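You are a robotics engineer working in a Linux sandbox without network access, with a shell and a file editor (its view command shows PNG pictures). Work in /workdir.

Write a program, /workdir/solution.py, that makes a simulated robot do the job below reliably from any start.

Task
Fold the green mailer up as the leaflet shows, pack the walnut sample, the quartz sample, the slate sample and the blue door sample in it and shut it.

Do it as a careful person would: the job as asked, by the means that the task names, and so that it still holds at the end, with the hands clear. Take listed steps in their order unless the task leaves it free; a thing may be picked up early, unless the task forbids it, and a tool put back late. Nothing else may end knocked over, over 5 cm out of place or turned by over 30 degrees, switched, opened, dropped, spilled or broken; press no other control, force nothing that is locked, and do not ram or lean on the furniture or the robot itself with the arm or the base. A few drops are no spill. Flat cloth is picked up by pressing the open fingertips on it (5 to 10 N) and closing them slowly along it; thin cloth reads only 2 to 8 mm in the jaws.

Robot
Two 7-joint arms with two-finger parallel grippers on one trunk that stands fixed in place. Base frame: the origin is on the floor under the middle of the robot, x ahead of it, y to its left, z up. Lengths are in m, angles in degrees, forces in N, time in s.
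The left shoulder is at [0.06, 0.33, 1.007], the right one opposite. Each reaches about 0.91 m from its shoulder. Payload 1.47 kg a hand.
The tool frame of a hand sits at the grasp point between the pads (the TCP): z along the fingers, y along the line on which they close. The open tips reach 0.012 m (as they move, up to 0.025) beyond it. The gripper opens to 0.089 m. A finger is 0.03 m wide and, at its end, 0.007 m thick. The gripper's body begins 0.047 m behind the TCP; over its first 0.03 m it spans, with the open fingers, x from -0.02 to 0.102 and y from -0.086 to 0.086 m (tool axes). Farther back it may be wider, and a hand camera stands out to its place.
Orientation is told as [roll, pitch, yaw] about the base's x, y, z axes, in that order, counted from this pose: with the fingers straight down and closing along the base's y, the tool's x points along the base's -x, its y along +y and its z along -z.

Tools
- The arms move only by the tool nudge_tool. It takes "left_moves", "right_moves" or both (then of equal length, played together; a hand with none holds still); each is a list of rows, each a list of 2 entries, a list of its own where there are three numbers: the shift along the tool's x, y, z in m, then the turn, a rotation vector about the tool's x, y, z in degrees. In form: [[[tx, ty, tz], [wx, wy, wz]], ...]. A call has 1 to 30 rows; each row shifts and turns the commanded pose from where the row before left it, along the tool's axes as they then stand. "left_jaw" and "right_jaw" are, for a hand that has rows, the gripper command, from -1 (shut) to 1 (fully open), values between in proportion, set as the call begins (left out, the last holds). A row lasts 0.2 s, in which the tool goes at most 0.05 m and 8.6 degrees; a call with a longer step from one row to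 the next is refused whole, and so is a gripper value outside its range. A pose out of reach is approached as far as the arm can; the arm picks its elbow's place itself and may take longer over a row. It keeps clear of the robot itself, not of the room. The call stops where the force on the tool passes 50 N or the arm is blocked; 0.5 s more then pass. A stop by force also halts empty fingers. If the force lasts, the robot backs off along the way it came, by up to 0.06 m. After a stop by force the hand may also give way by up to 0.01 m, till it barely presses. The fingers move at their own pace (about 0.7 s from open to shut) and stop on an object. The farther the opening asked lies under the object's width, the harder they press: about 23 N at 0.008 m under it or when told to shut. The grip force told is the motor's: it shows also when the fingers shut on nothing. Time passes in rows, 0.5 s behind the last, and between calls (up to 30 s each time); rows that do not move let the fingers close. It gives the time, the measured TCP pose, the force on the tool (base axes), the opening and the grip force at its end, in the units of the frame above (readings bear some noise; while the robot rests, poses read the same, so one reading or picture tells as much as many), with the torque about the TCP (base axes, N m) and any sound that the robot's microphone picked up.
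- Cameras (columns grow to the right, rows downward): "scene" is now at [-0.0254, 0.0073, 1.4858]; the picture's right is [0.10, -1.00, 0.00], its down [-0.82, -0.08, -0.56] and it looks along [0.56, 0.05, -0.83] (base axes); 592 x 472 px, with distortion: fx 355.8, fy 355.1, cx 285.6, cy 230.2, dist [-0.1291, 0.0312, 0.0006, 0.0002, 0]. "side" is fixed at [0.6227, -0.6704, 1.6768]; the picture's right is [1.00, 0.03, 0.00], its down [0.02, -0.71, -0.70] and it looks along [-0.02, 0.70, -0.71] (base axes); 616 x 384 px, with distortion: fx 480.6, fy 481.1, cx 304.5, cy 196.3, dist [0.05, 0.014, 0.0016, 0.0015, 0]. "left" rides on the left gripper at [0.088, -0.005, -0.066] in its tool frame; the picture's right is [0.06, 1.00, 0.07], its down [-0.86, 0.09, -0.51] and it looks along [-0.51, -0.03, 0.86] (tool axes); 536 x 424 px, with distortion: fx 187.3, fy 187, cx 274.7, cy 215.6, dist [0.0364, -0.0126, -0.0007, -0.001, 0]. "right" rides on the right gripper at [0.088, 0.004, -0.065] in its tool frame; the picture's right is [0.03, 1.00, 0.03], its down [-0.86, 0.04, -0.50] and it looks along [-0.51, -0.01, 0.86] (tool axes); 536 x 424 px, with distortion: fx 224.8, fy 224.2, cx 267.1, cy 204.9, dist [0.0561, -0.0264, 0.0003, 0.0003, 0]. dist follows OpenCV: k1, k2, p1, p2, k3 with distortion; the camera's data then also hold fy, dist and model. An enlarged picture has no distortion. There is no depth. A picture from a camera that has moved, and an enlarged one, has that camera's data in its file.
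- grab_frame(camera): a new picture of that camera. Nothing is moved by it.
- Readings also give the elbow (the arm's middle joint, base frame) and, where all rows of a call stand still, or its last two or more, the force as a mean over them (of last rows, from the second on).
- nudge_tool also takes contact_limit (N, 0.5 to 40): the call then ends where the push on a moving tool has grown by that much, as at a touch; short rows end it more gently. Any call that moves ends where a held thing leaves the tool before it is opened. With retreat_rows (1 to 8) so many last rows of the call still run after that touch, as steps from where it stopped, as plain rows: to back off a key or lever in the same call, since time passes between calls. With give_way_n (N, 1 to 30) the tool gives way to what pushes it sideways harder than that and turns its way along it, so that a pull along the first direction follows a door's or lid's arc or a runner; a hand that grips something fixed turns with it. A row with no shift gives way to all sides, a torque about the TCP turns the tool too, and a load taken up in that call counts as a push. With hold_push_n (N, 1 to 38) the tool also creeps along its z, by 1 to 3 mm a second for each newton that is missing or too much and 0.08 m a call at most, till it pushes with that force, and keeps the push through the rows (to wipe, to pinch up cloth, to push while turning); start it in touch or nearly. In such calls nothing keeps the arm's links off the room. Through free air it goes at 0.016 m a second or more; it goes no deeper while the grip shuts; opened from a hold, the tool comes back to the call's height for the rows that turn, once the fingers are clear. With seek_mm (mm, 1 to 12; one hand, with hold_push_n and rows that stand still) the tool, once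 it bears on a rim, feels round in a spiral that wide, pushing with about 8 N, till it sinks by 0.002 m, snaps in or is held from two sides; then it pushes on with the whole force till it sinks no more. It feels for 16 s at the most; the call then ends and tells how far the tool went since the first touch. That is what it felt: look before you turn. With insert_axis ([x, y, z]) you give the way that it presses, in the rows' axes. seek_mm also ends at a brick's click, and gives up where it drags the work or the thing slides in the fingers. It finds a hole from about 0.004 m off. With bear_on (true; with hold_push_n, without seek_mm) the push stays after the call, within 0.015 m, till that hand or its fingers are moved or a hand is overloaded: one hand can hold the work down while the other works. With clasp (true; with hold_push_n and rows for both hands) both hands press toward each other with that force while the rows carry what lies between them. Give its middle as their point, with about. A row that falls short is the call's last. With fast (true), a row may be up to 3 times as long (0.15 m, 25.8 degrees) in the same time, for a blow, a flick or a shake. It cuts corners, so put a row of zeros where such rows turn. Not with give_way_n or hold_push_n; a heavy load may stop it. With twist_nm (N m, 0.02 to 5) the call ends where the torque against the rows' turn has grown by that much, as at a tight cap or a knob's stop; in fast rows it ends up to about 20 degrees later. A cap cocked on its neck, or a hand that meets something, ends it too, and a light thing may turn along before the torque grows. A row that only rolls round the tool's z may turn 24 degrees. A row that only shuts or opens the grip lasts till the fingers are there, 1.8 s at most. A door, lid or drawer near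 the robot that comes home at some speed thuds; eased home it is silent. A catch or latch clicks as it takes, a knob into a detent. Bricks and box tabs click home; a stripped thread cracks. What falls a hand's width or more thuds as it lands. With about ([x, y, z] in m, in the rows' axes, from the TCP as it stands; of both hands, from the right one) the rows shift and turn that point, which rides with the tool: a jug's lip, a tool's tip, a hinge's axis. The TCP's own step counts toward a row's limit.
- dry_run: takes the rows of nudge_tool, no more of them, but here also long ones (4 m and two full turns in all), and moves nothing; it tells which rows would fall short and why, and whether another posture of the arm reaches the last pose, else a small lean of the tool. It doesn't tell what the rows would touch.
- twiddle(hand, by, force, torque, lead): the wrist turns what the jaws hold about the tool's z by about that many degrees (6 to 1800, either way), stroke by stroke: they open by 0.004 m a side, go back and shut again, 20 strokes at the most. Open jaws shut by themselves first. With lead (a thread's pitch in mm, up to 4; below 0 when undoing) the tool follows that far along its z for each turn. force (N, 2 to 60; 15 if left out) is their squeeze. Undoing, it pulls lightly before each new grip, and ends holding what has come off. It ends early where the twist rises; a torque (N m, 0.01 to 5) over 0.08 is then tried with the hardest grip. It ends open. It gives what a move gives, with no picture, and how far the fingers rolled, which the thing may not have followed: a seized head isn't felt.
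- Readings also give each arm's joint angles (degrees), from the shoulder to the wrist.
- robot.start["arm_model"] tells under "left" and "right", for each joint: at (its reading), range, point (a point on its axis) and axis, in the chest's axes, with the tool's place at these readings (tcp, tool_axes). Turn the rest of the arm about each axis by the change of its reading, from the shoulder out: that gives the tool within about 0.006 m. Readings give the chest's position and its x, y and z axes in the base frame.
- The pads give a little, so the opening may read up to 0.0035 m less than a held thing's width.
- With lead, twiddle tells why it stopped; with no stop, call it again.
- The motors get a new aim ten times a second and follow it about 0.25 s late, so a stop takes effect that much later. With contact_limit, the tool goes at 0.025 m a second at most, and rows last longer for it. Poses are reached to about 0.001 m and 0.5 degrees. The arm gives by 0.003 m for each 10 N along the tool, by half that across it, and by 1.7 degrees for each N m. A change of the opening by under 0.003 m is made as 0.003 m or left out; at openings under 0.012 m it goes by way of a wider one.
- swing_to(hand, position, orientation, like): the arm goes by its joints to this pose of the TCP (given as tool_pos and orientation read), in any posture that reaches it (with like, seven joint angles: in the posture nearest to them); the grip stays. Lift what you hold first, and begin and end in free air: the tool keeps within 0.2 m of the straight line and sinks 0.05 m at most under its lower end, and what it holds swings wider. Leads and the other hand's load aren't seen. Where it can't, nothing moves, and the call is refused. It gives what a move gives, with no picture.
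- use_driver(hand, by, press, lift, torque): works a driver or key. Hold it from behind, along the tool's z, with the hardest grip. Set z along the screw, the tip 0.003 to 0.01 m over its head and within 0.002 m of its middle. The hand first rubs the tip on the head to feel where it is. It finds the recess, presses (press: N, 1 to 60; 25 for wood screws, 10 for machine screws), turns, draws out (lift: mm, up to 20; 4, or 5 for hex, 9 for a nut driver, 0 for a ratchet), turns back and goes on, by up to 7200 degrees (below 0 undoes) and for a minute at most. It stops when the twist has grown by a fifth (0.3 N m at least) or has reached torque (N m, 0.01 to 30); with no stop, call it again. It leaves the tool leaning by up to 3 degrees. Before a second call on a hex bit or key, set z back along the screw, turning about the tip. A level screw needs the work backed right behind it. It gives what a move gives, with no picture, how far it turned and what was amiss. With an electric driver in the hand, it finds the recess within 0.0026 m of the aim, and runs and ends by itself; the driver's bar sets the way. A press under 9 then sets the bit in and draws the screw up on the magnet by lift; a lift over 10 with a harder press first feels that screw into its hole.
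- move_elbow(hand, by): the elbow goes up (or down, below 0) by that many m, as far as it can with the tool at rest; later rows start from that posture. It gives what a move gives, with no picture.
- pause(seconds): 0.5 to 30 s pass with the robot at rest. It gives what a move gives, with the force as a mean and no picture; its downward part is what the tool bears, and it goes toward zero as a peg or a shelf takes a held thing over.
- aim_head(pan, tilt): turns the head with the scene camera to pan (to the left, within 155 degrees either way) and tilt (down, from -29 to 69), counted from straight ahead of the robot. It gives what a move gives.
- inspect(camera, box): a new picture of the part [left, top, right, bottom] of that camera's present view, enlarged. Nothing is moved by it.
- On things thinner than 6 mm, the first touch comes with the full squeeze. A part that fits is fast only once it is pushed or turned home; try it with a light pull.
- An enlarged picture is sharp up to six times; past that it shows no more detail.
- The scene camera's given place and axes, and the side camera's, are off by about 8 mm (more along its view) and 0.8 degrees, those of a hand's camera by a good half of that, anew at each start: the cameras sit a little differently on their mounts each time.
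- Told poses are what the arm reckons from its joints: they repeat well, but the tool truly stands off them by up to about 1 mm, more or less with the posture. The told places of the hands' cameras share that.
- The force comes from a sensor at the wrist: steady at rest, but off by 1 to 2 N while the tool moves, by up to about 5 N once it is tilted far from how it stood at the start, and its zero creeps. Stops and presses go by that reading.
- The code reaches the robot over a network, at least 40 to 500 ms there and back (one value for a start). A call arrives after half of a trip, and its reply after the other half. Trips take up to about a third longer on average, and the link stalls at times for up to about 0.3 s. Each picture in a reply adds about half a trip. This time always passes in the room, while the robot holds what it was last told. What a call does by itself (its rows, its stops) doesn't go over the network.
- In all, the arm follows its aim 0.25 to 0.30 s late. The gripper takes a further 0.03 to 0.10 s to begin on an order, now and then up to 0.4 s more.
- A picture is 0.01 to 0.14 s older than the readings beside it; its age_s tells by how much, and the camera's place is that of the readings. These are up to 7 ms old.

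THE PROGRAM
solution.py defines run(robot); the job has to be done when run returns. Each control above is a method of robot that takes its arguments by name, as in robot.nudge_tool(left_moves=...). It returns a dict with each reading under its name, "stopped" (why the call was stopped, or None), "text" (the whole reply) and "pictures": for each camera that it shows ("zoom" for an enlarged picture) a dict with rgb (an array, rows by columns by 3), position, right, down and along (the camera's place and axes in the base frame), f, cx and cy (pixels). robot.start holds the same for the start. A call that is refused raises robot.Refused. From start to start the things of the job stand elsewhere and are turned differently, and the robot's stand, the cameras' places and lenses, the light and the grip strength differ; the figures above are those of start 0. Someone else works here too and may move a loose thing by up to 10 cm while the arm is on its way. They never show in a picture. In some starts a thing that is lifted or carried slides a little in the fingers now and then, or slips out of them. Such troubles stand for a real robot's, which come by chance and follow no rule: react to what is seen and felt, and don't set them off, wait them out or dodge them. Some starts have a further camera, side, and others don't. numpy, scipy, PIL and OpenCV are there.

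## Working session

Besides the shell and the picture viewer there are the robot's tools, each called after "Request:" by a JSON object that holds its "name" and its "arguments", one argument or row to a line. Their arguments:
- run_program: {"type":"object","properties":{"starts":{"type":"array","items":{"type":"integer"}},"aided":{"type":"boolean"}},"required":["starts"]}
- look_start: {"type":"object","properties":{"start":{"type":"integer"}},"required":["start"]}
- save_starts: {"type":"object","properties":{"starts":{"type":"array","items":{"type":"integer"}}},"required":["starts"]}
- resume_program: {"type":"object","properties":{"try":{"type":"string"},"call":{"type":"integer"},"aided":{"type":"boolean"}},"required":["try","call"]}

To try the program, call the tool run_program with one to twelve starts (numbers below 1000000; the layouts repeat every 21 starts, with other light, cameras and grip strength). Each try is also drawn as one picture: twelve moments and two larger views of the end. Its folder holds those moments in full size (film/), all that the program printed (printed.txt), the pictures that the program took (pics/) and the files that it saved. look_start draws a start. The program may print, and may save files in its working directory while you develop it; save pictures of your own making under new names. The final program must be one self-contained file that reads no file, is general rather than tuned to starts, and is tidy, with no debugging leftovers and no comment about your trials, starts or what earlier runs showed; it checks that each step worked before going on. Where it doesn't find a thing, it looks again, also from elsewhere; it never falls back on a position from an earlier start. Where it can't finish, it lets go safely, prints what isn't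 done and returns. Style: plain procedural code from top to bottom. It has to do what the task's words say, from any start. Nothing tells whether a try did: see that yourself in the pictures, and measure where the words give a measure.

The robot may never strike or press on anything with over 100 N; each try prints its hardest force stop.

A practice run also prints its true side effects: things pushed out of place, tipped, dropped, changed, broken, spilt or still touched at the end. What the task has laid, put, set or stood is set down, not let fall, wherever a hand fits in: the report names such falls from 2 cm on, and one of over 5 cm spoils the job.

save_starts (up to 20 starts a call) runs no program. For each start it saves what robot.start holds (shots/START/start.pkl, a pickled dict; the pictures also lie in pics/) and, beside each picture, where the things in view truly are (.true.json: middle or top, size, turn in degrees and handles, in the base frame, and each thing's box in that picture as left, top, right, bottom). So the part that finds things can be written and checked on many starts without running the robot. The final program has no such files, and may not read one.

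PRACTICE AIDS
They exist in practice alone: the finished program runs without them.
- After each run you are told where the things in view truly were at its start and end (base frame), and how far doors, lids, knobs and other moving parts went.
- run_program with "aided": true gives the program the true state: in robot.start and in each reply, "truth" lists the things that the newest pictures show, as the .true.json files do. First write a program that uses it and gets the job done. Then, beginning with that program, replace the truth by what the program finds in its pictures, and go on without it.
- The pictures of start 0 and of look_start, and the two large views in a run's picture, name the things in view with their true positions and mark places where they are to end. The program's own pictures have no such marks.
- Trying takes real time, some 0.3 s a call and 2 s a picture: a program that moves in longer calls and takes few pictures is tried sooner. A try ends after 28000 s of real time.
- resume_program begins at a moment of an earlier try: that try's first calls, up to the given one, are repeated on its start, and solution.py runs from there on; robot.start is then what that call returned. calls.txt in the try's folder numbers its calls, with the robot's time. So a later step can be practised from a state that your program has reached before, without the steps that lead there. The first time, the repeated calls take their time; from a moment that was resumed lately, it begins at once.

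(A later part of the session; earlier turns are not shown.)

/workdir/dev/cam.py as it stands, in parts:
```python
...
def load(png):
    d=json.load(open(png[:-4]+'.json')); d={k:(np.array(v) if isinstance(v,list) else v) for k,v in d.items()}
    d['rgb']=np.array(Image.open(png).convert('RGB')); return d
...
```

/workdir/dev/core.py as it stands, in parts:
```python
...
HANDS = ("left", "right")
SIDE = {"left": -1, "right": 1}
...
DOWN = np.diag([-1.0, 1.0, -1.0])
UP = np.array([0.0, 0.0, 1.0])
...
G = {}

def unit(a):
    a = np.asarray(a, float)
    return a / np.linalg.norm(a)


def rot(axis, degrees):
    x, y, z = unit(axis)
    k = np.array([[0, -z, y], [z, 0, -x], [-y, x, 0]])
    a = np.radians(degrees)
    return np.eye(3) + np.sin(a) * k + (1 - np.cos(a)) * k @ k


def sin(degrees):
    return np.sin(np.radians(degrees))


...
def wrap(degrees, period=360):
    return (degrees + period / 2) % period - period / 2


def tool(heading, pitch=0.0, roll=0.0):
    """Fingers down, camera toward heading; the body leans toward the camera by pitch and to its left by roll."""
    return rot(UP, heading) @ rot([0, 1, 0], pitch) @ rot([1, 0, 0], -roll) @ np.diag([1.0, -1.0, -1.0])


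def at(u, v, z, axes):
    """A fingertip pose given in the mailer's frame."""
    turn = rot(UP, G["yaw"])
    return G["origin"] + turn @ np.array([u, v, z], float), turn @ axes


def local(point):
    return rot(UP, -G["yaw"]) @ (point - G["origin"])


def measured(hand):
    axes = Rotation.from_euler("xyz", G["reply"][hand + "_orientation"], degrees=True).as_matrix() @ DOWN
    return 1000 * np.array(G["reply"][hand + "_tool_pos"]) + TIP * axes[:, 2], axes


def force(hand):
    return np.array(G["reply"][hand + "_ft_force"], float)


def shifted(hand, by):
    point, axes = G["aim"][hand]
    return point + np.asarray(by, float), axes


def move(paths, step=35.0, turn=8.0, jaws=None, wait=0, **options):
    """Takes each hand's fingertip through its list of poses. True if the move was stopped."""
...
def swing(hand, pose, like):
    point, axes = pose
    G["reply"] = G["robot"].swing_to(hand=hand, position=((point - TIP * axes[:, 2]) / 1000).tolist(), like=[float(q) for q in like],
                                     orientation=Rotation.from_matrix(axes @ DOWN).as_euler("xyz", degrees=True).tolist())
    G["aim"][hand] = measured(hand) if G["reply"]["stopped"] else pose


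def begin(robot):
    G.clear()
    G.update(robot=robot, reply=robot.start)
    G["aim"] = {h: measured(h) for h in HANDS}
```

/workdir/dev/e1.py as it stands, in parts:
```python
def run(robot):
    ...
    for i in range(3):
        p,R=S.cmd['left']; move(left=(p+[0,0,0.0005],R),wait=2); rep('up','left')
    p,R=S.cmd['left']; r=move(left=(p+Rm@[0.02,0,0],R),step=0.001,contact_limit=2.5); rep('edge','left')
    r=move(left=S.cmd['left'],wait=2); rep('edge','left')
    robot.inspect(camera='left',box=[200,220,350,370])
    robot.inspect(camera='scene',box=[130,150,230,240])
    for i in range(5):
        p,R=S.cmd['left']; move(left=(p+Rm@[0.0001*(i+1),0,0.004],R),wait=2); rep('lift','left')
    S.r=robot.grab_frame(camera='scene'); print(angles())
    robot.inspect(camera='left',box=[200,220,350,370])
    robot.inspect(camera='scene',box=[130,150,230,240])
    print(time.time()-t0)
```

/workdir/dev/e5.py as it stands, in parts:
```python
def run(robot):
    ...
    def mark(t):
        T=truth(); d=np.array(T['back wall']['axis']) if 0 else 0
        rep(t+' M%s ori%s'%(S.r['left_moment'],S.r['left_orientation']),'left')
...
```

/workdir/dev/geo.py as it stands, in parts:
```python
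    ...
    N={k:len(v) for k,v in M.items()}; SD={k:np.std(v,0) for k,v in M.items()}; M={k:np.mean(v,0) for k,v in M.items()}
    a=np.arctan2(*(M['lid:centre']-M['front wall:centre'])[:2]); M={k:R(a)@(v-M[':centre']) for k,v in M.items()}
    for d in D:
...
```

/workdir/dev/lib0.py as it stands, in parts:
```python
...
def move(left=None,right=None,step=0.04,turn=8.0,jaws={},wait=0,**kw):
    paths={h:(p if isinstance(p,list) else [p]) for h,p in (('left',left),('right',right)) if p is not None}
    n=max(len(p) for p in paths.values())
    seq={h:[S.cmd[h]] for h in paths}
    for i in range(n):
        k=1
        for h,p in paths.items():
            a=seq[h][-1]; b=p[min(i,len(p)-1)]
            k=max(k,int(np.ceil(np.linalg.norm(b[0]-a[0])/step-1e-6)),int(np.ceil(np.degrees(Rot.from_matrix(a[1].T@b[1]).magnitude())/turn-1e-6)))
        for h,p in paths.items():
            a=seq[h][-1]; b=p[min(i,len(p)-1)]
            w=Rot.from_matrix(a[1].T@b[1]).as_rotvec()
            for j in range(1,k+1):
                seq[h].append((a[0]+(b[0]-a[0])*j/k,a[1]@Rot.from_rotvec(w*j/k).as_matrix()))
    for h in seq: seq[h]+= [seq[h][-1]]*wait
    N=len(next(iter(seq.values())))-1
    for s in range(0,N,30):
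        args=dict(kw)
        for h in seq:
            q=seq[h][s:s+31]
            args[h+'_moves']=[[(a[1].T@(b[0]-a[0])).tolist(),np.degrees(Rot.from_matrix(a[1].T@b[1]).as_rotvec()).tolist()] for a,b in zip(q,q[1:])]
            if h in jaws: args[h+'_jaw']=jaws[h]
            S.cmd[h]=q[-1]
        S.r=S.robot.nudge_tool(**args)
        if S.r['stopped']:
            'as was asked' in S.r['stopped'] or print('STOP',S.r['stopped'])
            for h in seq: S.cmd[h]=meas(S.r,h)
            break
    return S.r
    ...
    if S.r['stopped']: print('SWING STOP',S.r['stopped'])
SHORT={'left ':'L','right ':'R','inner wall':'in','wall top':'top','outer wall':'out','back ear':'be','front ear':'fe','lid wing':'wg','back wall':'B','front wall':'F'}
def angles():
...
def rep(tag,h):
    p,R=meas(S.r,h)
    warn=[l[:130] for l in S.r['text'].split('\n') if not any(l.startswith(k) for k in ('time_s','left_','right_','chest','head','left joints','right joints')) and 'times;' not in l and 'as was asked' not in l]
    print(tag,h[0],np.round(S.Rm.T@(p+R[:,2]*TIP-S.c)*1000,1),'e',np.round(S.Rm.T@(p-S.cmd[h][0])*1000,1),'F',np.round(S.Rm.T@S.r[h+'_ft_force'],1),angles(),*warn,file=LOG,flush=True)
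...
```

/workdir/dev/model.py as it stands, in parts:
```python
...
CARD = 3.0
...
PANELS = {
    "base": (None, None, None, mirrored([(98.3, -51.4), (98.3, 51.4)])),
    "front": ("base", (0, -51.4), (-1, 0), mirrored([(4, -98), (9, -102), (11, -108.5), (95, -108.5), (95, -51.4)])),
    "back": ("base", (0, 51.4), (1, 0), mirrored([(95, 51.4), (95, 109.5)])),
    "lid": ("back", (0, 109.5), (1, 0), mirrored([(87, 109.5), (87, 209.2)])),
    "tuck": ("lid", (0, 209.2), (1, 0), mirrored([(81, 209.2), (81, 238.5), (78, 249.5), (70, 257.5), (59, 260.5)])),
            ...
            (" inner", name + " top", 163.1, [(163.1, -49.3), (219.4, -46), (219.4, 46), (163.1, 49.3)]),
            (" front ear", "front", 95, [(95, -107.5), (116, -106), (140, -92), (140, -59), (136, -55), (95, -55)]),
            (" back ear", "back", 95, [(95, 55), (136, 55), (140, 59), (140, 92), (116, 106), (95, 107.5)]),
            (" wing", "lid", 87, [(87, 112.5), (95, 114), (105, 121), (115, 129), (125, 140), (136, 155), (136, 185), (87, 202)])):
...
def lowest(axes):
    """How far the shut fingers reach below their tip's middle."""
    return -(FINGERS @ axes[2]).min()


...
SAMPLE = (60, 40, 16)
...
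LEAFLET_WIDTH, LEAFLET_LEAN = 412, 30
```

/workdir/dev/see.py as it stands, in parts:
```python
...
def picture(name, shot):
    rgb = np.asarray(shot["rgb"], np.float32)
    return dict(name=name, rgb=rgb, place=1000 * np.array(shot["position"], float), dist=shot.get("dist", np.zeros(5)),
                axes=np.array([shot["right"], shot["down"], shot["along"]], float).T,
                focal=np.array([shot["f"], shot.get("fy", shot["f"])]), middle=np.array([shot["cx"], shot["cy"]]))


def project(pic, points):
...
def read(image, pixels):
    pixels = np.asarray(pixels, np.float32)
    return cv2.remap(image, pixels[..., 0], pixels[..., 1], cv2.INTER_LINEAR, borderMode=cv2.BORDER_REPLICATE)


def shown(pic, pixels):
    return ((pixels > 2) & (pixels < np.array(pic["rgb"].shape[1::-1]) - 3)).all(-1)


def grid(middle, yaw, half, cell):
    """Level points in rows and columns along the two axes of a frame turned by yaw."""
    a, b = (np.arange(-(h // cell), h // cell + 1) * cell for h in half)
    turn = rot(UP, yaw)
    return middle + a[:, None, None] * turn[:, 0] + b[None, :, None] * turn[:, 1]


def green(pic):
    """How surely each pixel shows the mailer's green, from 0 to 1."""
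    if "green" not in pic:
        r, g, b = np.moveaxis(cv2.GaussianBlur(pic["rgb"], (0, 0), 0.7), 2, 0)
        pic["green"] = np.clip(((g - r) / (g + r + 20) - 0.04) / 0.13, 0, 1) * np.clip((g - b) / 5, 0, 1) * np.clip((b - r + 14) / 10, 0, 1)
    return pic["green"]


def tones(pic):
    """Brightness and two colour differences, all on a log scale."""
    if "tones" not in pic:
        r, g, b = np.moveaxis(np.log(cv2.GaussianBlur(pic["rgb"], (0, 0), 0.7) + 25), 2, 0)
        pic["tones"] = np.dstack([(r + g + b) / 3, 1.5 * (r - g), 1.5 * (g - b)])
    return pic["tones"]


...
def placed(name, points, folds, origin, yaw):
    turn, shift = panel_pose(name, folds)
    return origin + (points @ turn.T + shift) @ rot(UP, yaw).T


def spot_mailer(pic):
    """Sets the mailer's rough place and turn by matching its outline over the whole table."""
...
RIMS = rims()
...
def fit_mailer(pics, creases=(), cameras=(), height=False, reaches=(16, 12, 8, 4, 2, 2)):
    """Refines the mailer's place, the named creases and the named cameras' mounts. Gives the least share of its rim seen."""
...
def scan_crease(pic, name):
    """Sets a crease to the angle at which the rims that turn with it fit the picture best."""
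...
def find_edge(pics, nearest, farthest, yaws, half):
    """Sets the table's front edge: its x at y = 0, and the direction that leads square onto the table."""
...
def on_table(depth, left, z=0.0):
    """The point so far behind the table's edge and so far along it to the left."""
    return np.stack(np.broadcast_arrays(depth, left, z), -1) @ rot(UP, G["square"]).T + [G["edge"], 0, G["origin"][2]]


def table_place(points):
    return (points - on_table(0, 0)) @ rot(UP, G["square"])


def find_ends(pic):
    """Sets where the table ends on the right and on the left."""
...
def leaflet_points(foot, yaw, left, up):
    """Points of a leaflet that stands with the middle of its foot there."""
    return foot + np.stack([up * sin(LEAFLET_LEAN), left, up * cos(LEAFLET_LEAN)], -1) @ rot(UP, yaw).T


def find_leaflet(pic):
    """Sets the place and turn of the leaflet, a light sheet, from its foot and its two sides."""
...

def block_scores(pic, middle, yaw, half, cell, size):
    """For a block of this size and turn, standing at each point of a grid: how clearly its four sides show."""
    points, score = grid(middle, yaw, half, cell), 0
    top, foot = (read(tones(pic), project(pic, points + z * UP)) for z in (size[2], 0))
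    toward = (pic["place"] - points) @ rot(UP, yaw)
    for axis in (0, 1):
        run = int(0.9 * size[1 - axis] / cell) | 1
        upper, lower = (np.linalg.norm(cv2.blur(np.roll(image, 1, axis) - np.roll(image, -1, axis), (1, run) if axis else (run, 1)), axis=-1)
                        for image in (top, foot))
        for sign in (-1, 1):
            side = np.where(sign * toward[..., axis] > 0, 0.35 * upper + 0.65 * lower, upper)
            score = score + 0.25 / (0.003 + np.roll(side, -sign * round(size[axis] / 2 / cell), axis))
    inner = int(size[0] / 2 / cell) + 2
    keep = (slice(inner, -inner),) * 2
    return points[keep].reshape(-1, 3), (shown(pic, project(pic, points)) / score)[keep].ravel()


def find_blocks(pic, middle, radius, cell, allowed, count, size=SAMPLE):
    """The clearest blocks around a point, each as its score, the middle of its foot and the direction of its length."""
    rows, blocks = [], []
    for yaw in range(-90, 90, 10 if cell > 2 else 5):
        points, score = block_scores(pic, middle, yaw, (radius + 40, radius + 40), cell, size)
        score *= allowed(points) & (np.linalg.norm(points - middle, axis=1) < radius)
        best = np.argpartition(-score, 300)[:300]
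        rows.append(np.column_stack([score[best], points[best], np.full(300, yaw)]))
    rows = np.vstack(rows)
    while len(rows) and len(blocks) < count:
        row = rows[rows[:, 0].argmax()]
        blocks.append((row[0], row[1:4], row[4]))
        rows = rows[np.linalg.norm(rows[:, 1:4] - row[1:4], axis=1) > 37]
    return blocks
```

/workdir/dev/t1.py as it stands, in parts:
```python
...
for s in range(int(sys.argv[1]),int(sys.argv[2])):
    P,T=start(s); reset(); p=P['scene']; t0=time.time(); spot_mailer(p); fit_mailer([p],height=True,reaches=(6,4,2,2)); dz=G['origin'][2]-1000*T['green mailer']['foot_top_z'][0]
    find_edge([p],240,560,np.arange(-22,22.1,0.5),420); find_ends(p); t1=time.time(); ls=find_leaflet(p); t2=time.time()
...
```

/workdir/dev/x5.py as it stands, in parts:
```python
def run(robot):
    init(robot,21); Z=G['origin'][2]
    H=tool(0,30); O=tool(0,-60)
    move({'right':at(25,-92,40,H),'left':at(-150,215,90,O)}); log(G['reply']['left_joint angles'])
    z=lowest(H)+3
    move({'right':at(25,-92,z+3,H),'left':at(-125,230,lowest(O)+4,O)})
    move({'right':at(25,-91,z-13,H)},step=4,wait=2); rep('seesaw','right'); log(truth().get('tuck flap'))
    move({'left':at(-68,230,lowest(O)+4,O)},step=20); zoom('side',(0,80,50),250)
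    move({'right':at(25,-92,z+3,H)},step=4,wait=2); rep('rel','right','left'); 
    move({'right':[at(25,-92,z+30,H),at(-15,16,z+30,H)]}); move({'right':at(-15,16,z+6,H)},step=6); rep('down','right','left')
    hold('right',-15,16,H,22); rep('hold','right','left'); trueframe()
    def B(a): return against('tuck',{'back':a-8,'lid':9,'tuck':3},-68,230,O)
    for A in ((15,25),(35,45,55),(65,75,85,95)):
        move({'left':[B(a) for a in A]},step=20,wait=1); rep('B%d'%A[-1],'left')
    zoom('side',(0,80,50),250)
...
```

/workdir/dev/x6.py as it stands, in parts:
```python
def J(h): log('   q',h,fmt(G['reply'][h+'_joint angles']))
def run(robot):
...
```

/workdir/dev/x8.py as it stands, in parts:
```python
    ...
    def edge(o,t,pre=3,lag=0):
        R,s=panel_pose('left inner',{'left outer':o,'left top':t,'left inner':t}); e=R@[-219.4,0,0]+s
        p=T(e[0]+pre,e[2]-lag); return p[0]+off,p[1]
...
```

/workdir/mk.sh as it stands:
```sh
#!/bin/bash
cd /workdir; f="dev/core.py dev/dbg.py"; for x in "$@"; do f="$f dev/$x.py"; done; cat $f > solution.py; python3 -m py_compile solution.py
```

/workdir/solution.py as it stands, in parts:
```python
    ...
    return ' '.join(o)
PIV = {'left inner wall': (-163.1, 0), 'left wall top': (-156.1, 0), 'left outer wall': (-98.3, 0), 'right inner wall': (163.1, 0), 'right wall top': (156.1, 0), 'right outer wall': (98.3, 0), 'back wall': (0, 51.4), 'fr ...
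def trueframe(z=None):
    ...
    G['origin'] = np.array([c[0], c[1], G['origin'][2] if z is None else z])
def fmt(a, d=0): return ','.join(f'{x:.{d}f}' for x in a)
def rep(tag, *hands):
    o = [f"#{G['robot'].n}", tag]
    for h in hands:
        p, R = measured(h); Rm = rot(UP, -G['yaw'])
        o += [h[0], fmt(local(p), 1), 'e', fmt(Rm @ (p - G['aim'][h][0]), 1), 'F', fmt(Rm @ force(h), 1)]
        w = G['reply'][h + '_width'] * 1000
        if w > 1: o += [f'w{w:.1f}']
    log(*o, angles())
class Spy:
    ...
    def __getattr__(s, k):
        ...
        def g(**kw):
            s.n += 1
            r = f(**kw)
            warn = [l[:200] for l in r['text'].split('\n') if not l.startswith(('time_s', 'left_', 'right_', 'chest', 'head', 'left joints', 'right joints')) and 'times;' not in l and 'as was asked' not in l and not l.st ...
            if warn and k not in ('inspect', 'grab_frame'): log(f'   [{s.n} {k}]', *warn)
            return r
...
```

View /tmp/m.png

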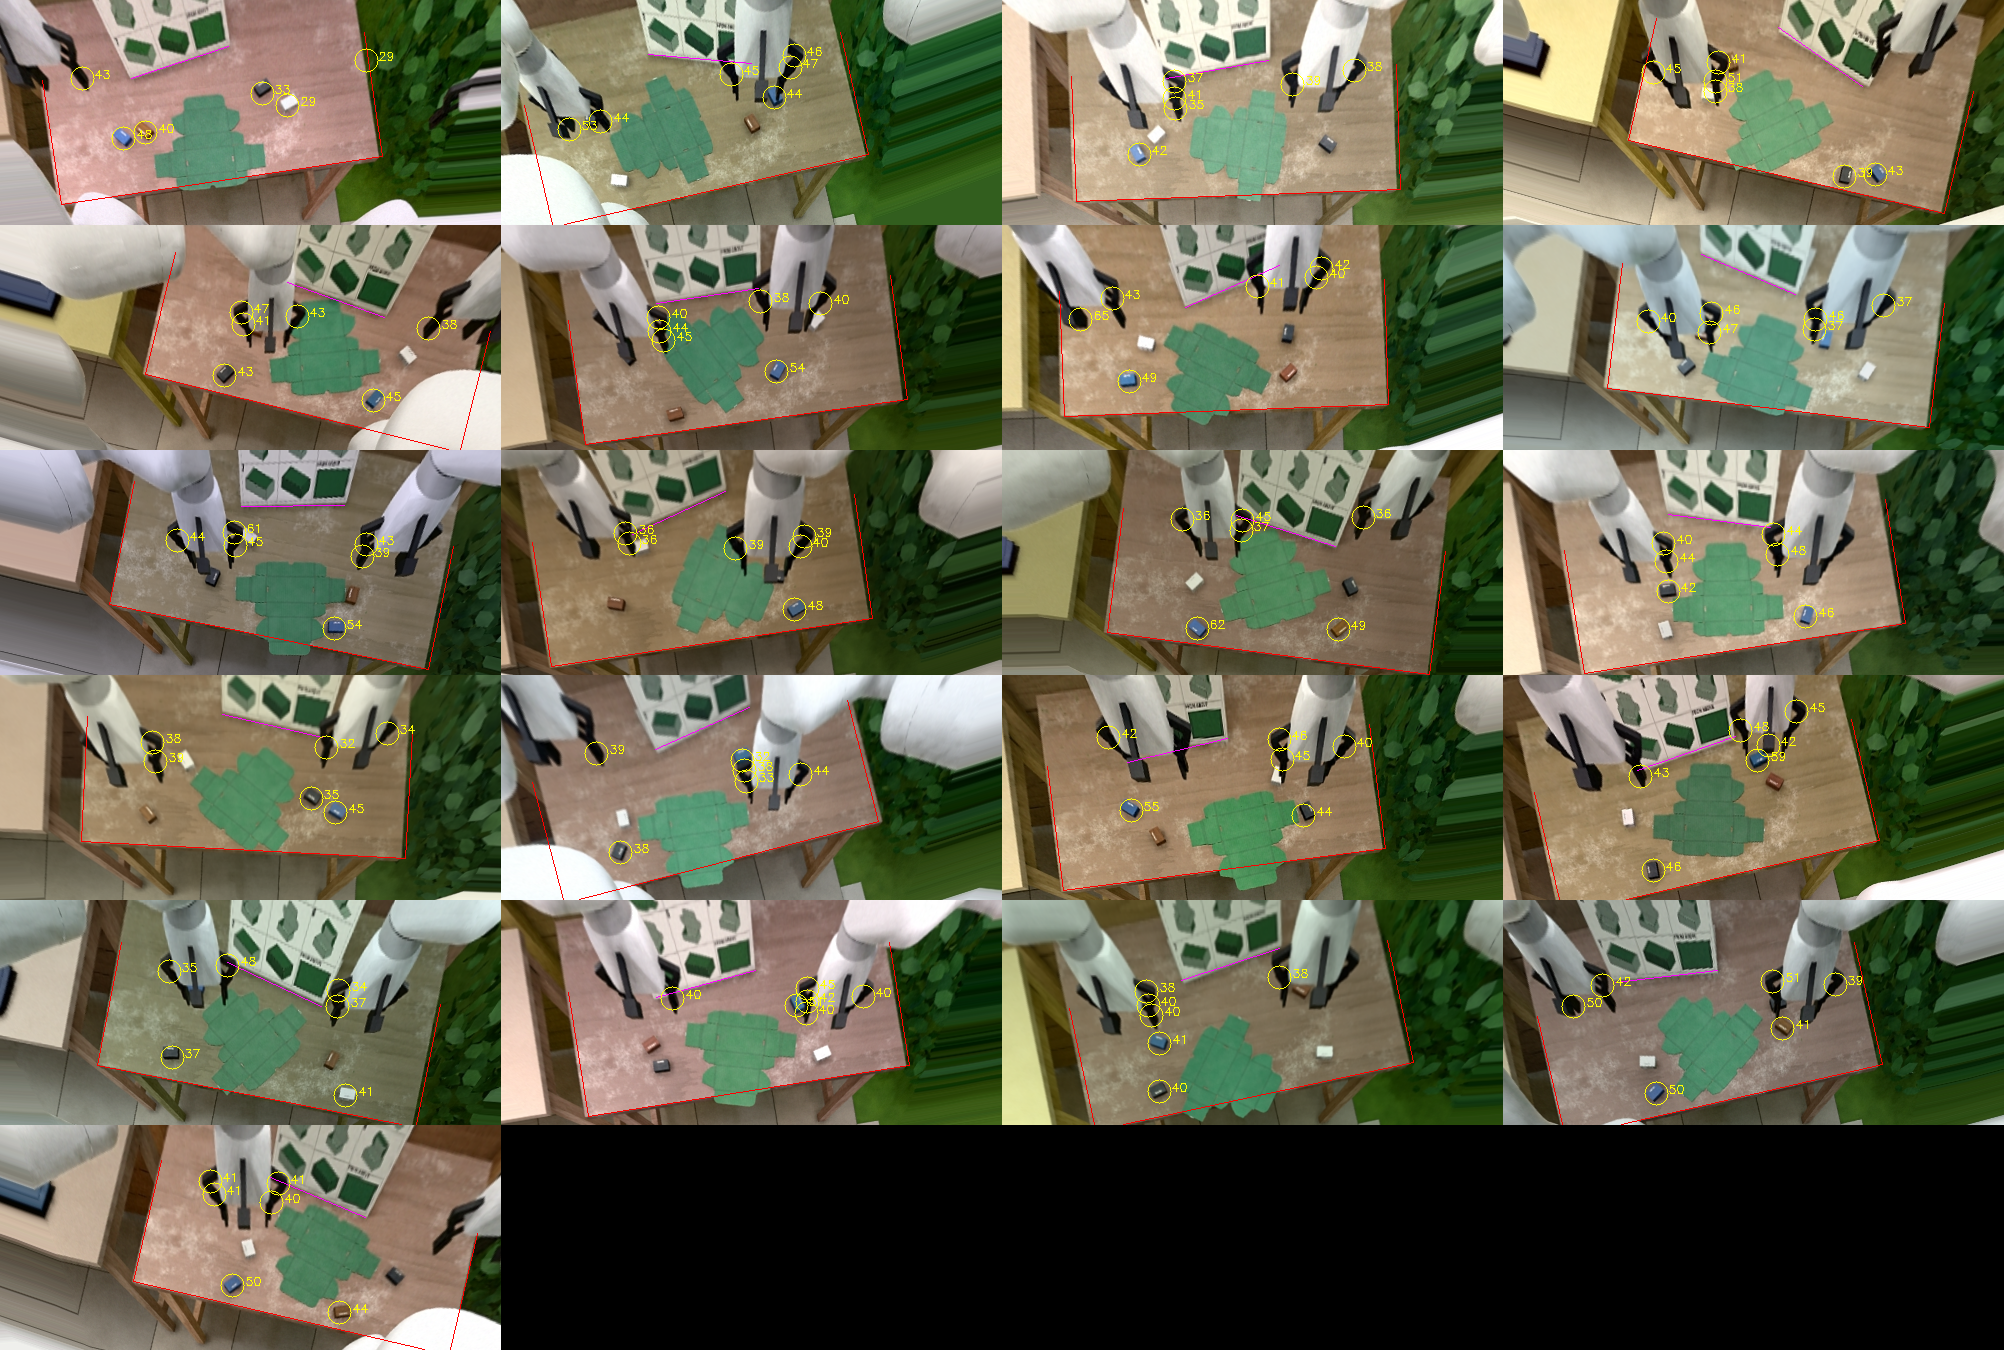

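```bash
cd /workdir
python3 - <<'EOF'
s=open('dev/see.py').read()
a=s.index('def block_scores'); b=s.index('def find_blocks')
s=s[:a]+'''def block_scores(pic, middle, yaw, half, cell, size):
    """For a block of this size and turn, standing at each point of a grid: how clearly its four sides show."""
    points, lines, score = grid(middle, yaw, half, cell), [], 0
    for z in (size[2], 0):
        image = read(tones(pic), project(pic, points + z * UP))
        slopes = [np.roll(image, 1, axis) - np.roll(image, -1, axis) for axis in (0, 1)]
        power = [(s * s).sum(-1, keepdims=True) for s in slopes]
        runs = (int(0.9 * size[1] / cell) | 1, 1), (1, int(0.9 * size[0] / cell) | 1)
        lines.append([np.linalg.norm(cv2.blur(s * p / (sum(power) + 1e-6) / (np.sqrt(sum(power)) + 0.1), run), axis=-1)
                      for s, p, run in zip(slopes, power, runs)])
    toward = (pic["place"] - points) @ rot(UP, yaw)
    for axis, (upper, lower) in enumerate(zip(*lines)):
        for sign in (-1, 1):
            side = np.where(sign * toward[..., axis] > 0, (upper + lower) / 2, upper)
            score = score + 0.25 / (0.01 + np.roll(side, -sign * round(size[axis] / 2 / cell), axis))
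    inner = int(size[0] / 2 / cell) + 2
    keep = (slice(inner, -inner),) * 2
    return points[keep].reshape(-1, 3), (shown(pic, project(pic, points)) / score)[keep].ravel()


'''+s[b:]
s=s.replace('''def green(pic):''','''def grab(name):
    G["lens"][name] = picture(name, G["robot"].grab_frame(camera=name)["pictures"][name])
    G["lens"][name]["tool"] = measured(name) if name in HANDS else None
    return G["lens"][name]


def zoom(name, points, margin):
    """An enlarged picture of these points and so many mm around them."""
    lens = G["lens"].get(name) or grab(name)
    if name in HANDS:
        (then, old), (now, new) = lens["tool"], measured(name)
        points = (points - now) @ new @ old.T + then
    pixels = project(lens, np.vstack([points + margin * way for way in np.vstack([np.eye(3), -np.eye(3)])]))
    size = np.array(lens["rgb"].shape[1::-1])
    span = size * min(1, (np.ptp(pixels, axis=0) / size).max())
    corner = np.clip((pixels.min(0) + pixels.max(0) - span) / 2, 0, size - span)
    return picture(name, G["robot"].inspect(camera=name, box=[int(c) for c in (*corner, *(corner + span))])["pictures"]["zoom"])


def green(pic):''')
open('dev/see.py','w').write(s)
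s=open('dev/core.py').read()
s=s.replace('''    G.update(robot=robot, reply=robot.start)
''','''    G.update(robot=robot, reply=robot.start, lens={}, folds={}, origin=np.array([550.0, 0.0, 740.0]), yaw=-90.0)
    G["mount"] = {name: np.zeros(6) for name in ("scene", *HANDS)}
''').replace('''def unit(a):''','''class Unfinished(Exception):
    pass


def unit(a):''')
open('dev/core.py','w').write(s)
EOF
cat > dev/prep.py <<'EOF'


# ---------------------------------------------------------------- looking around

def shoulder(hand):
    return np.array([60.0, -330 * SIDE[hand], 1007])


def wrist_turn(hand, pose):
    """The bearing of a pose from the shoulder, and about how far the last joint is turned there; both count outward."""
    x, y, _ = pose[0] - shoulder(hand)
    bearing = -SIDE[hand] * np.degrees(np.arctan2(y, x))
    return bearing, wrap(-SIDE[hand] * np.degrees(np.arctan2(pose[1][0, 1], -pose[1][1, 1])) - bearing)


def reachable(hand, pose):
    along = pose[1][:, 2]
    flange = pose[0] - 271 * along - shoulder(hand)
    stretch = np.linalg.norm(flange - 76 * unit(flange - (flange @ along) * along))
    return 180 < stretch < 632 and abs(wrist_turn(hand, pose)[1]) < 150


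def reach(hand, pose):
    """Swings the arm to a pose in its elbow-up posture."""
    bearing, turn = wrist_turn(hand, pose)
    like = [-bearing, 10, 0, 115, 0, 55, turn]
    try:
        swing(hand, pose, like)
    except G["robot"].Refused:
        point, axes = G["aim"][hand]
        move({hand: [(np.array([*point[:2], 1000]), axes), (shoulder(hand) + [380, -100 * SIDE[hand], 0], axes)]})
        swing(hand, pose, like)


def rest(*hands):
    for hand in hands:
        pose = shoulder(hand) + [280, -190 * SIDE[hand], -20], tool(-70 * SIDE[hand])
        if np.linalg.norm(G["aim"][hand][0] - pose[0]) > 5:
            reach(hand, pose)


def mailer_points():
    return np.vstack([placed(name, RIMS[name][0], G["folds"], G["origin"], G["yaw"]) for name in PANELS])


def turn_head(pan):
    if G.get("pan") != pan:
        G["pan"], G["reply"] = pan, G["robot"].aim_head(pan=pan, tilt=50)
    return grab("scene")


def locate(*creases, height=False):
    """Measures where the mailer is and how far the named creases are folded."""
    expected = dict(G["folds"])
    for pan in (None, 0, 20, -20):
        if pan is not None:
            G["folds"] = dict(expected)
            spot_mailer(turn_head(pan))
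        pic = zoom("scene", mailer_points(), 40)
        seen = fit_mailer([pic], height=height, reaches=(30, 24, 16, 12, 8, 4, 2))
        if creases:
            for name in creases:
                scan_crease(pic, name)
            seen = fit_mailer([pic], creases, reaches=(8, 6, 4, 2, 2))
        note("locate", pic, seen, creases)
        if seen > 0.7:
            return
    raise Unfinished("the mailer can't be made out")


def open_top(points):
    """Whether points lie on the part of the table that the head sees free of the mailer, the leaflet and the hands."""
    depth, left, _ = table_place(points).T
    behind, beside, _ = ((points - G["leaflet"][0]) @ rot(UP, G["leaflet"][1])).T
    free = (depth > 5) & (depth < 620) & (left > G["ends"][0]) & (left < G["ends"][1])
    free &= (behind < -10) | (abs(beside) > LEAFLET_WIDTH / 2 + 10 + 0.3 * behind)
    eye = G["lens"]["scene"]["place"]
    sight = (points - eye) / np.linalg.norm(points - eye, axis=1)[:, None]
    for point, axes in G["aim"].values():
        for back in (60, 160, 260):
            free &= np.linalg.norm(np.cross(sight, point - back * axes[:, 2] - eye), axis=1) > 95
    return free


def find_samples(count):
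    """Up to so many samples on the table, each as the middle of its foot and the direction of its length."""
    samples = []
    for pan in (0, 25, -25):
        for _, place, _ in find_blocks(turn_head(pan), np.array([520, 0, G["origin"][2]]), 780, 10 / 3, open_top, count + 3):
            if len(samples) < count and all(np.linalg.norm(place - other) > 35 for other, _ in samples):
                pic = zoom("scene", place[None], 90)
                score, place, yaw = find_blocks(pic, place, 20, 1, open_top, 1)[0]
                note("sample", pic, score, place, yaw)
                if score > 0.3:
                    samples.append((place, yaw))
        if len(samples) == count:
            break
    if pan:
        turn_head(0)
    return samples


def survey():
    rest(*HANDS)
    pic = turn_head(0)
    spot_mailer(pic)
    locate(height=True)
    middle = at(*MIDDLE, CARD, DOWN)[0]
    hand = "left" if middle[1] > 0 else "right"
    axes = upright(hand, middle)
    move({hand: (middle + 60 * UP, axes)}, jaws={hand: 0}, wait=2)
    if not move({hand: (middle - 60 * UP, axes)}, step=5, contact_limit=4):
        raise Unfinished("the table wasn't felt")
    G["origin"][2] = measured(hand)[0][2] - lowest(axes) - CARD
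    move({hand: shifted(hand, [0, 0, 120])})
    rest(hand)
    locate()
    find_edge([pic], 240, 560, np.arange(-24, 24.1, 0.5), 420)
    find_ends(pic)
    note("table", pic, find_leaflet(pic))


def calibrate():
    """Finds how the cameras sit on their mounts from several views of the flat blank, and then the table's edge."""
    pics = []
    for hand in HANDS:
        for heading in (-80, 5, 90):
            move({hand: (at(*MIDDLE, 270, DOWN)[0] + [30, 0, 0], tool(-SIDE[hand] * heading))}, jaws={hand: 89}, wait=3)
            pics.append(zoom(hand, mailer_points(), 20))
        rest(hand)
    pics.append(zoom("scene", mailer_points(), 30))
    seen = fit_mailer(pics, cameras=("scene", *HANDS), reaches=(30, 30, 24, 16, 12, 8, 4, 2, 2, 2))
    find_edge(pics[:-1], G["edge"] - 60, G["edge"] + 60, G["square"] + np.arange(-4, 4.1, 0.5), 420)
    note("calibrate", pics, seen)
    return seen > 0.5


# ---------------------------------------------------------------- handling the samples

def upright(hand, point):
    """The most upright tool that reaches a point."""
    x, y, _ = point - shoulder(hand)
    choices = [tool(np.degrees(np.arctan2(y, x)), pitch) for pitch in (0, -15, -30, -45)]
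    return next((axes for axes in choices if reachable(hand, (point, axes))), choices[-1])


def shortening(opening):
    """How far open fingertips stay behind shut ones."""
    return 54.3 - np.sqrt(55 ** 2 - (opening / 2 - 9) ** 2)


def grip_pose(place, axes, width):
    return place + (5 + 15 * abs(axes[2, 0])) * UP + shortening(width) * axes[:, 2], axes


def obstacles(samples):
    """Points on the leaflet, on the standing parts of the mailer and on the given samples."""
    left, up = (a.ravel() for a in np.meshgrid(np.linspace(-230, 230, 24), np.linspace(0, 360, 19)))
    foot, yaw = G["leaflet"]
    mailer = mailer_points()
    return np.vstack([leaflet_points(foot - rot(UP, yaw) @ [25, 0, 0], yaw, left, up), mailer[mailer[:, 2] > G["origin"][2] + 6]]
                     + [grid(place + 16 * UP, turn, (30, 20), 10).reshape(-1, 3) for place, turn in samples])


def clashes(pose, width, points):
    """How many of the points the open hand would meet on its way down to a pose."""
    x, y, z = ((np.vstack([points, points - 25 * UP]) - pose[0]) @ pose[1]).T
    parts = (-19, 19, width / 2 + 26, -20, 60), (-24, 24, 94, 55, 110), (-70, 46, 62, 85, 330), (0, 122, 24, 75, 175)
    return sum(((x > a) & (x < b) & (abs(y) < half) & (-z > near) & (-z < far)).sum() for a, b, half, near, far in parts)


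def grips(sample, hands, widths, pitches, points):
    """The ways to take a sample, best first: cost, hand, heading, pitch and the width between the pads."""
    (place, yaw), found = sample, []
    for hand in hands:
        for width in widths:
            for heading in yaw + np.array([0, 180]) + 90 * (width == SAMPLE[0]):
                for pitch in pitches:
                    pose = grip_pose(place, tool(heading, pitch), width)
                    if reachable(hand, pose):
                        cost = abs(pitch) + 0.1 * abs(wrist_turn(hand, pose)[1] + 30) + 0.15 * SIDE[hand] * place[1]
                        found.append((cost + 200 * clashes(pose, width, points), hand, heading, pitch, width))
    return sorted(found)


def pick(place, hand, heading, pitch, width):
    """Looks at a sample from close by and closes the hand on it. Gives its place and the hand's heading, or None."""
    point, axes = grip_pose(place, tool(heading, pitch), width)
    hover = point - 80 * axes[:, 2] + 40 * UP, axes
    reach(hand, hover)
    move({hand: hover}, jaws={hand: 89}, wait=1)
    pic = zoom(hand, place[None], 90)
    score, place, yaw = find_blocks(pic, place, 40, 1, lambda points: 1, 1)[0]
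    note("sample", pic, score, place, yaw)
    heading += wrap(yaw + 90 * (width == SAMPLE[0]) - heading, 180)
    point, axes = grip_pose(place, tool(heading, pitch), width)
    if score < 0.3 or abs(wrist_turn(hand, (point, axes))[1]) > 165:
        return None
    if not move({hand: (point + 22 * UP, axes)}, step=20, jaws={hand: width + 26}, wait=2):
        if not move({hand: (point, axes)}, step=5, contact_limit=5):
            move({hand: (point, axes)}, jaws={hand: width - 15})
            if abs(1000 * G["reply"][hand + "_width"] - width + 1) < 4:
                return place, heading
    move({hand: G["aim"][hand]}, jaws={hand: width + 26})
    move({hand: [shifted(hand, [0, 0, 25]), hover]}, step=20)
    return None


def set_down(hand, pose, opening):
    """Lowers the held sample from just over a pose until it stands, and lets go."""
    move({hand: (pose[0] - 5 * UP, pose[1])}, step=4, contact_limit=3)
    move({hand: G["aim"][hand]}, jaws={hand: opening})
    move({hand: shifted(hand, [0, 0, 20])}, step=7)


def in_the_way(points):
    """How far samples at these points would reach into the room that sliding, turning and folding the blank take."""
    start, spot = at(*MIDDLE, 0, DOWN)[0], turning_spot()
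    depth = 285 - np.linalg.norm(points - spot, axis=1)
    for share in np.linspace(0.1, 1, 10):
        u, v, _ = ((points - G["origin"] - share * (spot - start)) @ rot(UP, G["yaw"])).T
        for half, front, back in ((222, -53, 53), (140, -109, 200), (81, 0, 261)):
            depth = np.maximum(depth, 35 + 30 * share - np.hypot(np.maximum(abs(u) - half, 0), v - np.clip(v, front, back)))
    ahead, aside, _ = (points - folding_spot()).T
    return np.maximum(depth, np.minimum(450 - abs(aside), 80 - abs(ahead + 10)))


def parking(sample, grip, others):
    """The nearest place and heading at which a gripped sample is out of the way and can later be taken for packing."""
    (place, yaw), (_, hand, heading, pitch, width) = sample, grip
    spots = on_table(np.arange(110, 480, 15.0), np.arange(G["ends"][0] + 70, G["ends"][1] - 70, 15)[:, None]).reshape(-1, 3)
    points = obstacles(others)
    crowding = np.maximum(0, 85 - np.linalg.norm(spots[:, None] - points, axis=2).min(1))
    cost = np.linalg.norm(spots - place, axis=1) + 0.5 * np.linalg.norm(spots - folding_spot(), axis=1)
    cost += 20 * (np.maximum(0, in_the_way(spots) + 20) + crowding) + 2000 * (abs(spots[:, 1]) > 1.05 * spots[:, 0])
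    for spot in spots[cost.argsort()]:
        for turn in (0, 40, -40):
            pose = grip_pose(spot, tool(heading + turn, pitch), width)
            if reachable(hand, pose) and not clashes(pose, width, points) and packable((spot + [25, 0, 0], yaw + turn), points):
                return spot, heading + turn
    raise Unfinished("there is no room to put a sample aside")


def packable(sample, points):
    hand = "left" if sample[0][1] > folding_spot()[1] else "right"
    return all(any(grip[0] < 150 for grip in grips(sample, [hand], SAMPLE[:1], [pitch], points)) for pitch in (0, 18))


def put_aside(sample, others, attempt):
    choices = grips(sample, HANDS, SAMPLE[:2], (0, -15, -30, -45), obstacles(others))
    if not choices:
        raise Unfinished("a sample is out of reach")
    choices = [grip for grip in choices if grip[0] < choices[0][0] + 60]
    _, hand, heading, pitch, width = grip = choices[attempt % len(choices)]
    spot, last = parking(sample, grip, others)
    note("park", sample[0], grip, spot, last)
    taken = pick(sample[0], hand, heading, pitch, width)
    if taken:
        up, down = (grip_pose(p, tool(h, pitch), width) for p, h in (taken, (spot, last)))
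        if not move({hand: [(up[0] + 24 * UP, up[1]), (down[0] + 24 * UP, down[1]), (down[0] + 8 * UP, down[1])]}, step=30, wait=1):
            set_down(hand, down, width + 20)
        point, axes = G["aim"][hand]
        move({hand: (point, axes)}, jaws={hand: width + 26})
        move({hand: [(point + 20 * UP, axes), (point - 80 * axes[:, 2] + 30 * UP, axes)]})
    rest(hand)
    return bool(taken)


def clear_table():
    misses = 0
    for _ in range(10):
        samples = find_samples(4)
        depth = in_the_way(np.array([place for place, _ in samples]).reshape(-1, 3))
        if not (depth > 0).any():
            return
        first = max(np.flatnonzero(depth > 0), key=lambda i: abs(samples[i][0][1]))
        misses = 0 if put_aside(samples.pop(first), samples, misses // 2) else misses + 1


# ---------------------------------------------------------------- bringing the blank to the table's edge

def work_line():
    return np.clip(0.3 * np.mean(G["ends"]), -50, 50)


def turning_spot():
    return on_table(115, work_line() - 115 * sin(G["square"]))


def folding_spot():
    return np.array([np.clip(G["edge"] + 150, 520, 575), work_line(), G["origin"][2]])


def slide(fingers, middle, turn):
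    """Presses on the blank at these poses and drags its middle to a point, turning it on the way."""
    start = at(*MIDDLE, 0, DOWN)[0]

    def poses(share, z):
        return {h: (start + share * (middle - start) + rot(UP, share * turn) @ (p - start) + (CARD + lowest(axes) + z) * UP, axes)
                for h, (p, axes) in fingers.items()}

    def path(*keys):
        return {h: [poses(*key)[h] for key in keys] for h in fingers}

    if not move(path((0, 70), (0, 8)), jaws=dict.fromkeys(fingers, 0), wait=1):
        move(path((0, -6)), step=4, wait=1)
        felt = np.mean([measured(h)[0][2] - poses(0, 0)[h][0][2] for h in fingers])
        note("press", *fingers)
        move(path(*[(share, -6) for share in np.linspace(0.125, 1, 8)]), step=14, wait=1)
        note("drag", *fingers)
        G["origin"] = middle + rot(UP, turn) @ (G["origin"] - start) + (felt * UP if abs(felt) < 4 else 0)
        G["yaw"] = wrap(G["yaw"] + turn)
    move({h: [shifted(h, [0, 0, 12]), shifted(h, [0, 0, 50]), (middle + [0, -330 * SIDE[h], 130], tool(-80 * SIDE[h], 15))] for h in fingers})
    locate()


def bring_to_middle():
    for _ in range(5):
        start, spot = at(*MIDDLE, 0, DOWN)[0], turning_spot()
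        if np.linalg.norm(spot - start) < 50:
            return rest(*HANDS)
        hand = "left" if start[1] > 0 else "right"
        slide({hand: (start, upright(hand, start))}, spot, 0)
    raise Unfinished("the blank doesn't slide")


def bring_to_edge():
    """Turns the blank square to the table, with its front wall over the edge."""
    for _ in range(10):
        start, turn = at(*MIDDLE, 0, DOWN)[0], wrap(G["square"] - 90 - G["yaw"])
        goal = on_table(50 + MIDDLE[1], table_place(turning_spot())[1])
        short, aside, _ = table_place(goal) - table_place(start)
        if abs(turn) < 3 and abs(short) < 5 and abs(aside) < 20:
            return
        stroke = np.clip(1.1 * turn, -76, 76)
        fingers = {h: (start + rot(UP, -stroke / 2) @ [0, -85 * SIDE[h], 0], tool(-80 * SIDE[h], 15)) for h in HANDS}
        slide(fingers, start + 1.1 * ((goal if abs(turn) < 70 else turning_spot()) - start), stroke)
    raise Unfinished("the blank doesn't come to the table's edge")
EOF
echo 'MIDDLE = (0, 35)' >> dev/model.py
cat > dev/dbg.py <<'EOF'

# ---- debugging helpers
import pickle, traceback
np.set_printoptions(precision=1, suppress=True, linewidth=200)
LOG = open('log.txt', 'w')
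SHORT = {'left ': 'L', 'right ': 'R', 'inner wall': 'in', 'wall top': 'top', 'outer wall': 'out', 'back ear': 'be', 'front ear': 'fe', 'lid wing': 'wg', 'back wall': 'B', 'front wall': 'F', 'tuck flap': 'T', 'wing':'wg','tuck':'T','back':'B','front':'F'}
def log(*a): print(*a, file=LOG, flush=True)
def short(k):
    for a, b in SHORT.items(): k = k.replace(a, b)
    return k
def truth():
    t = G['robot'].truth
    if isinstance(t, dict): t = t['things']
    return {x['name'].replace('green mailer ', ''): x for x in (t or [])}
PIV = {'left inner wall': (-163.1, 0), 'left wall top': (-156.1, 0), 'left outer wall': (-98.3, 0), 'right inner wall': (163.1, 0), 'right wall top': (156.1, 0), 'right outer wall': (98.3, 0), 'back wall': (0, 51.4), 'front wall': (0, -51.4), 'lid': (0, 109.5)}
def truepose():
    T = truth(); m = T.get('green mailer')
    if not m: return None
    A = [(0, 0)]; B = [m['centre'][:2]]
    flat = all(abs(v['now']) < 3 for v in T.values() if 'now' in v)
    for k, p in PIV.items():
        if k in T and (flat or 'outer' in k or k in ('back wall', 'front wall')): A.append(p); B.append(T[k]['pivot'][:2])
    A = np.array(A, float); B = 1000 * np.array(B); a = A - A.mean(0); b = B - B.mean(0)
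    y = np.degrees(np.arctan2((a[:, 0] * b[:, 1] - a[:, 1] * b[:, 0]).sum(), (a * b).sum())) if len(A) > 2 else m['yaw']
    y = m['yaw'] + np.clip(wrap(y - m['yaw']), -0.5, 0.5)
    c = B.mean(0) - rot(UP, y)[:2, :2] @ A.mean(0)
    return np.array([c[0], c[1], 1000 * m['centre'][2] - 1.5]), y, m['tilt']
def angles():
    o = [f"{short(k)}={v['now']:.0f}" for k, v in sorted(truth().items()) if 'now' in v and abs(v['now']) > 1.9 and not (G.get('quiet') and short(k)[-2:] in ('fe','be','in','ut','op','B','F') and 84 < v['now'] < 96)]
    t = truepose()
    if t: o.append(f"|{fmt(local(t[0]),1)},{wrap(t[1]-G['yaw']):.1f}" + (f" tilt {t[2]:g}" if t[2] else ''))
    return ' '.join(o)
def fmt(a, d=0): return ','.join(f'{x:.{d}f}' for x in a)
def truesamples(): return {n: t for n, t in truth().items() if n.endswith('sample') and 'goal' not in n and 'centre' in t}
def state(): return {k: v for k, v in G.items() if k not in ('robot', 'reply', 'lens')} | {'lens': {n: slim(p) for n, p in G['lens'].items()}}
def slim(p): return {k: (v.astype(np.uint8) if k == 'rgb' else v) for k, v in p.items() if k not in ('green', 'tones')}
def keep(tag, pics):
    s = state(); s['lens'] = {n: dict(p, rgb=np.zeros(p['rgb'].shape[:2] + (0,))) for n, p in s['lens'].items()}
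    pickle.dump(dict(G=s, pics=[slim(p) for p in pics], truth=truth()), open(f"{G['robot'].n:04d}_{tag}.pkl", 'wb'))
def note(tag, *a):
    o = [f"#{G['robot'].n}", tag]
    if tag == 'locate':
        keep(tag, [a[0]]); o += [f'{a[1]:.2f}', fmt(G['origin']), f"{G['yaw']:.1f}"] + [f"{short(c)}:{G['folds'][c]:.0f}" for c in a[2]] + [angles()]
    elif tag == 'sample':
        keep(tag, [a[0]]); o += [a[0]['name'], f'{a[1]:.2f}', fmt(a[2][:2]), a[3]]; S = truesamples()
        if S:
            n = min(S, key=lambda n: np.linalg.norm(1000 * np.array(S[n]['centre'][:2]) - a[2][:2])); o += [n[0], fmt(1000 * np.array(S[n]['centre'][:2]) - a[2][:2]), f"{wrap(S[n]['yaw']-a[3],180):.0f}"]
    elif tag == 'table':
        keep(tag, [a[0]]); o += [f"edge {G['edge']:.0f} {G['square']:.1f} ends {fmt(G['ends'])} leaf {a[1]:.2f} {fmt(table_place(G['leaflet'][0])[:2])} {G['leaflet'][1]:.0f}"]
    elif tag == 'calibrate':
        keep(tag, a[0]); o += [f"{a[1]:.2f} edge {G['edge']:.0f} {G['square']:.1f}", angles()] + [fmt(m, 1) for m in G['mount'].values()]
    elif a and all(isinstance(h, str) and h in HANDS for h in a):
        for h in a:
            p, R = measured(h); Rm = rot(UP, -G['yaw'])
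            o += [h[0], fmt(local(p), 1), 'e', fmt(Rm @ (p - G['aim'][h][0]), 1), 'F', fmt(Rm @ force(h), 1)]
            w = G['reply'][h + '_width'] * 1000
            if w > 1: o += [f'w{w:.1f}']
        o.append(angles())
    else: o += [fmt(x) if isinstance(x, np.ndarray) else ' '.join(f'{y:.0f}' if isinstance(y, float) else str(y) for y in x) if isinstance(x, tuple) else f'{x:.1f}' if isinstance(x, float) else x for x in a] + ([] if a else [angles()])
    log(*o)
class Spy:
    def __init__(s, robot, n=0): s.r = robot; s.start = robot.start; s.Refused = robot.Refused; s.n = n; s.truth = robot.start.get('truth')
    def __getattr__(s, k):
        f = getattr(s.r, k)
        def g(**kw):
            s.n += 1
            try: r = f(**kw)
            except s.Refused as e: log(f'   [{s.n} {k}] REFUSED', str(e)[:200]); raise
            s.truth = r.get('truth') or s.truth
            warn = [l[:170] for l in r['text'].split('\n') if not l.startswith(('time_s', 'left_', 'right_', 'chest', 'head', 'left joints', 'right joints')) and 'times;' not in l and 'as was asked' not in l and not l.startswith('stops so far') and l.strip()]
            if warn and k not in ('inspect', 'grab_frame'): log(f'   [{s.n} {k}]', *warn)
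            return r
        return g
def restore(robot, file, n):
    begin(Spy(robot, n)); s = pickle.load(open(file, 'rb'))['G']; G.update(s)
def J(h): log('   q', h, fmt(G['reply'][h + '_joint angles']))
EOF
cat > dev/y1.py <<'EOF'
def run(robot):
    begin(Spy(robot))
    try:
        survey(); clear_table(); locate(); bring_to_middle(); calibrate(); bring_to_edge(); note('END'); log(G['reply']['time_s'])
    except Exception: log(traceback.format_exc())
EOF
./mk.sh model see prep y1
```

```text
(no output)
```

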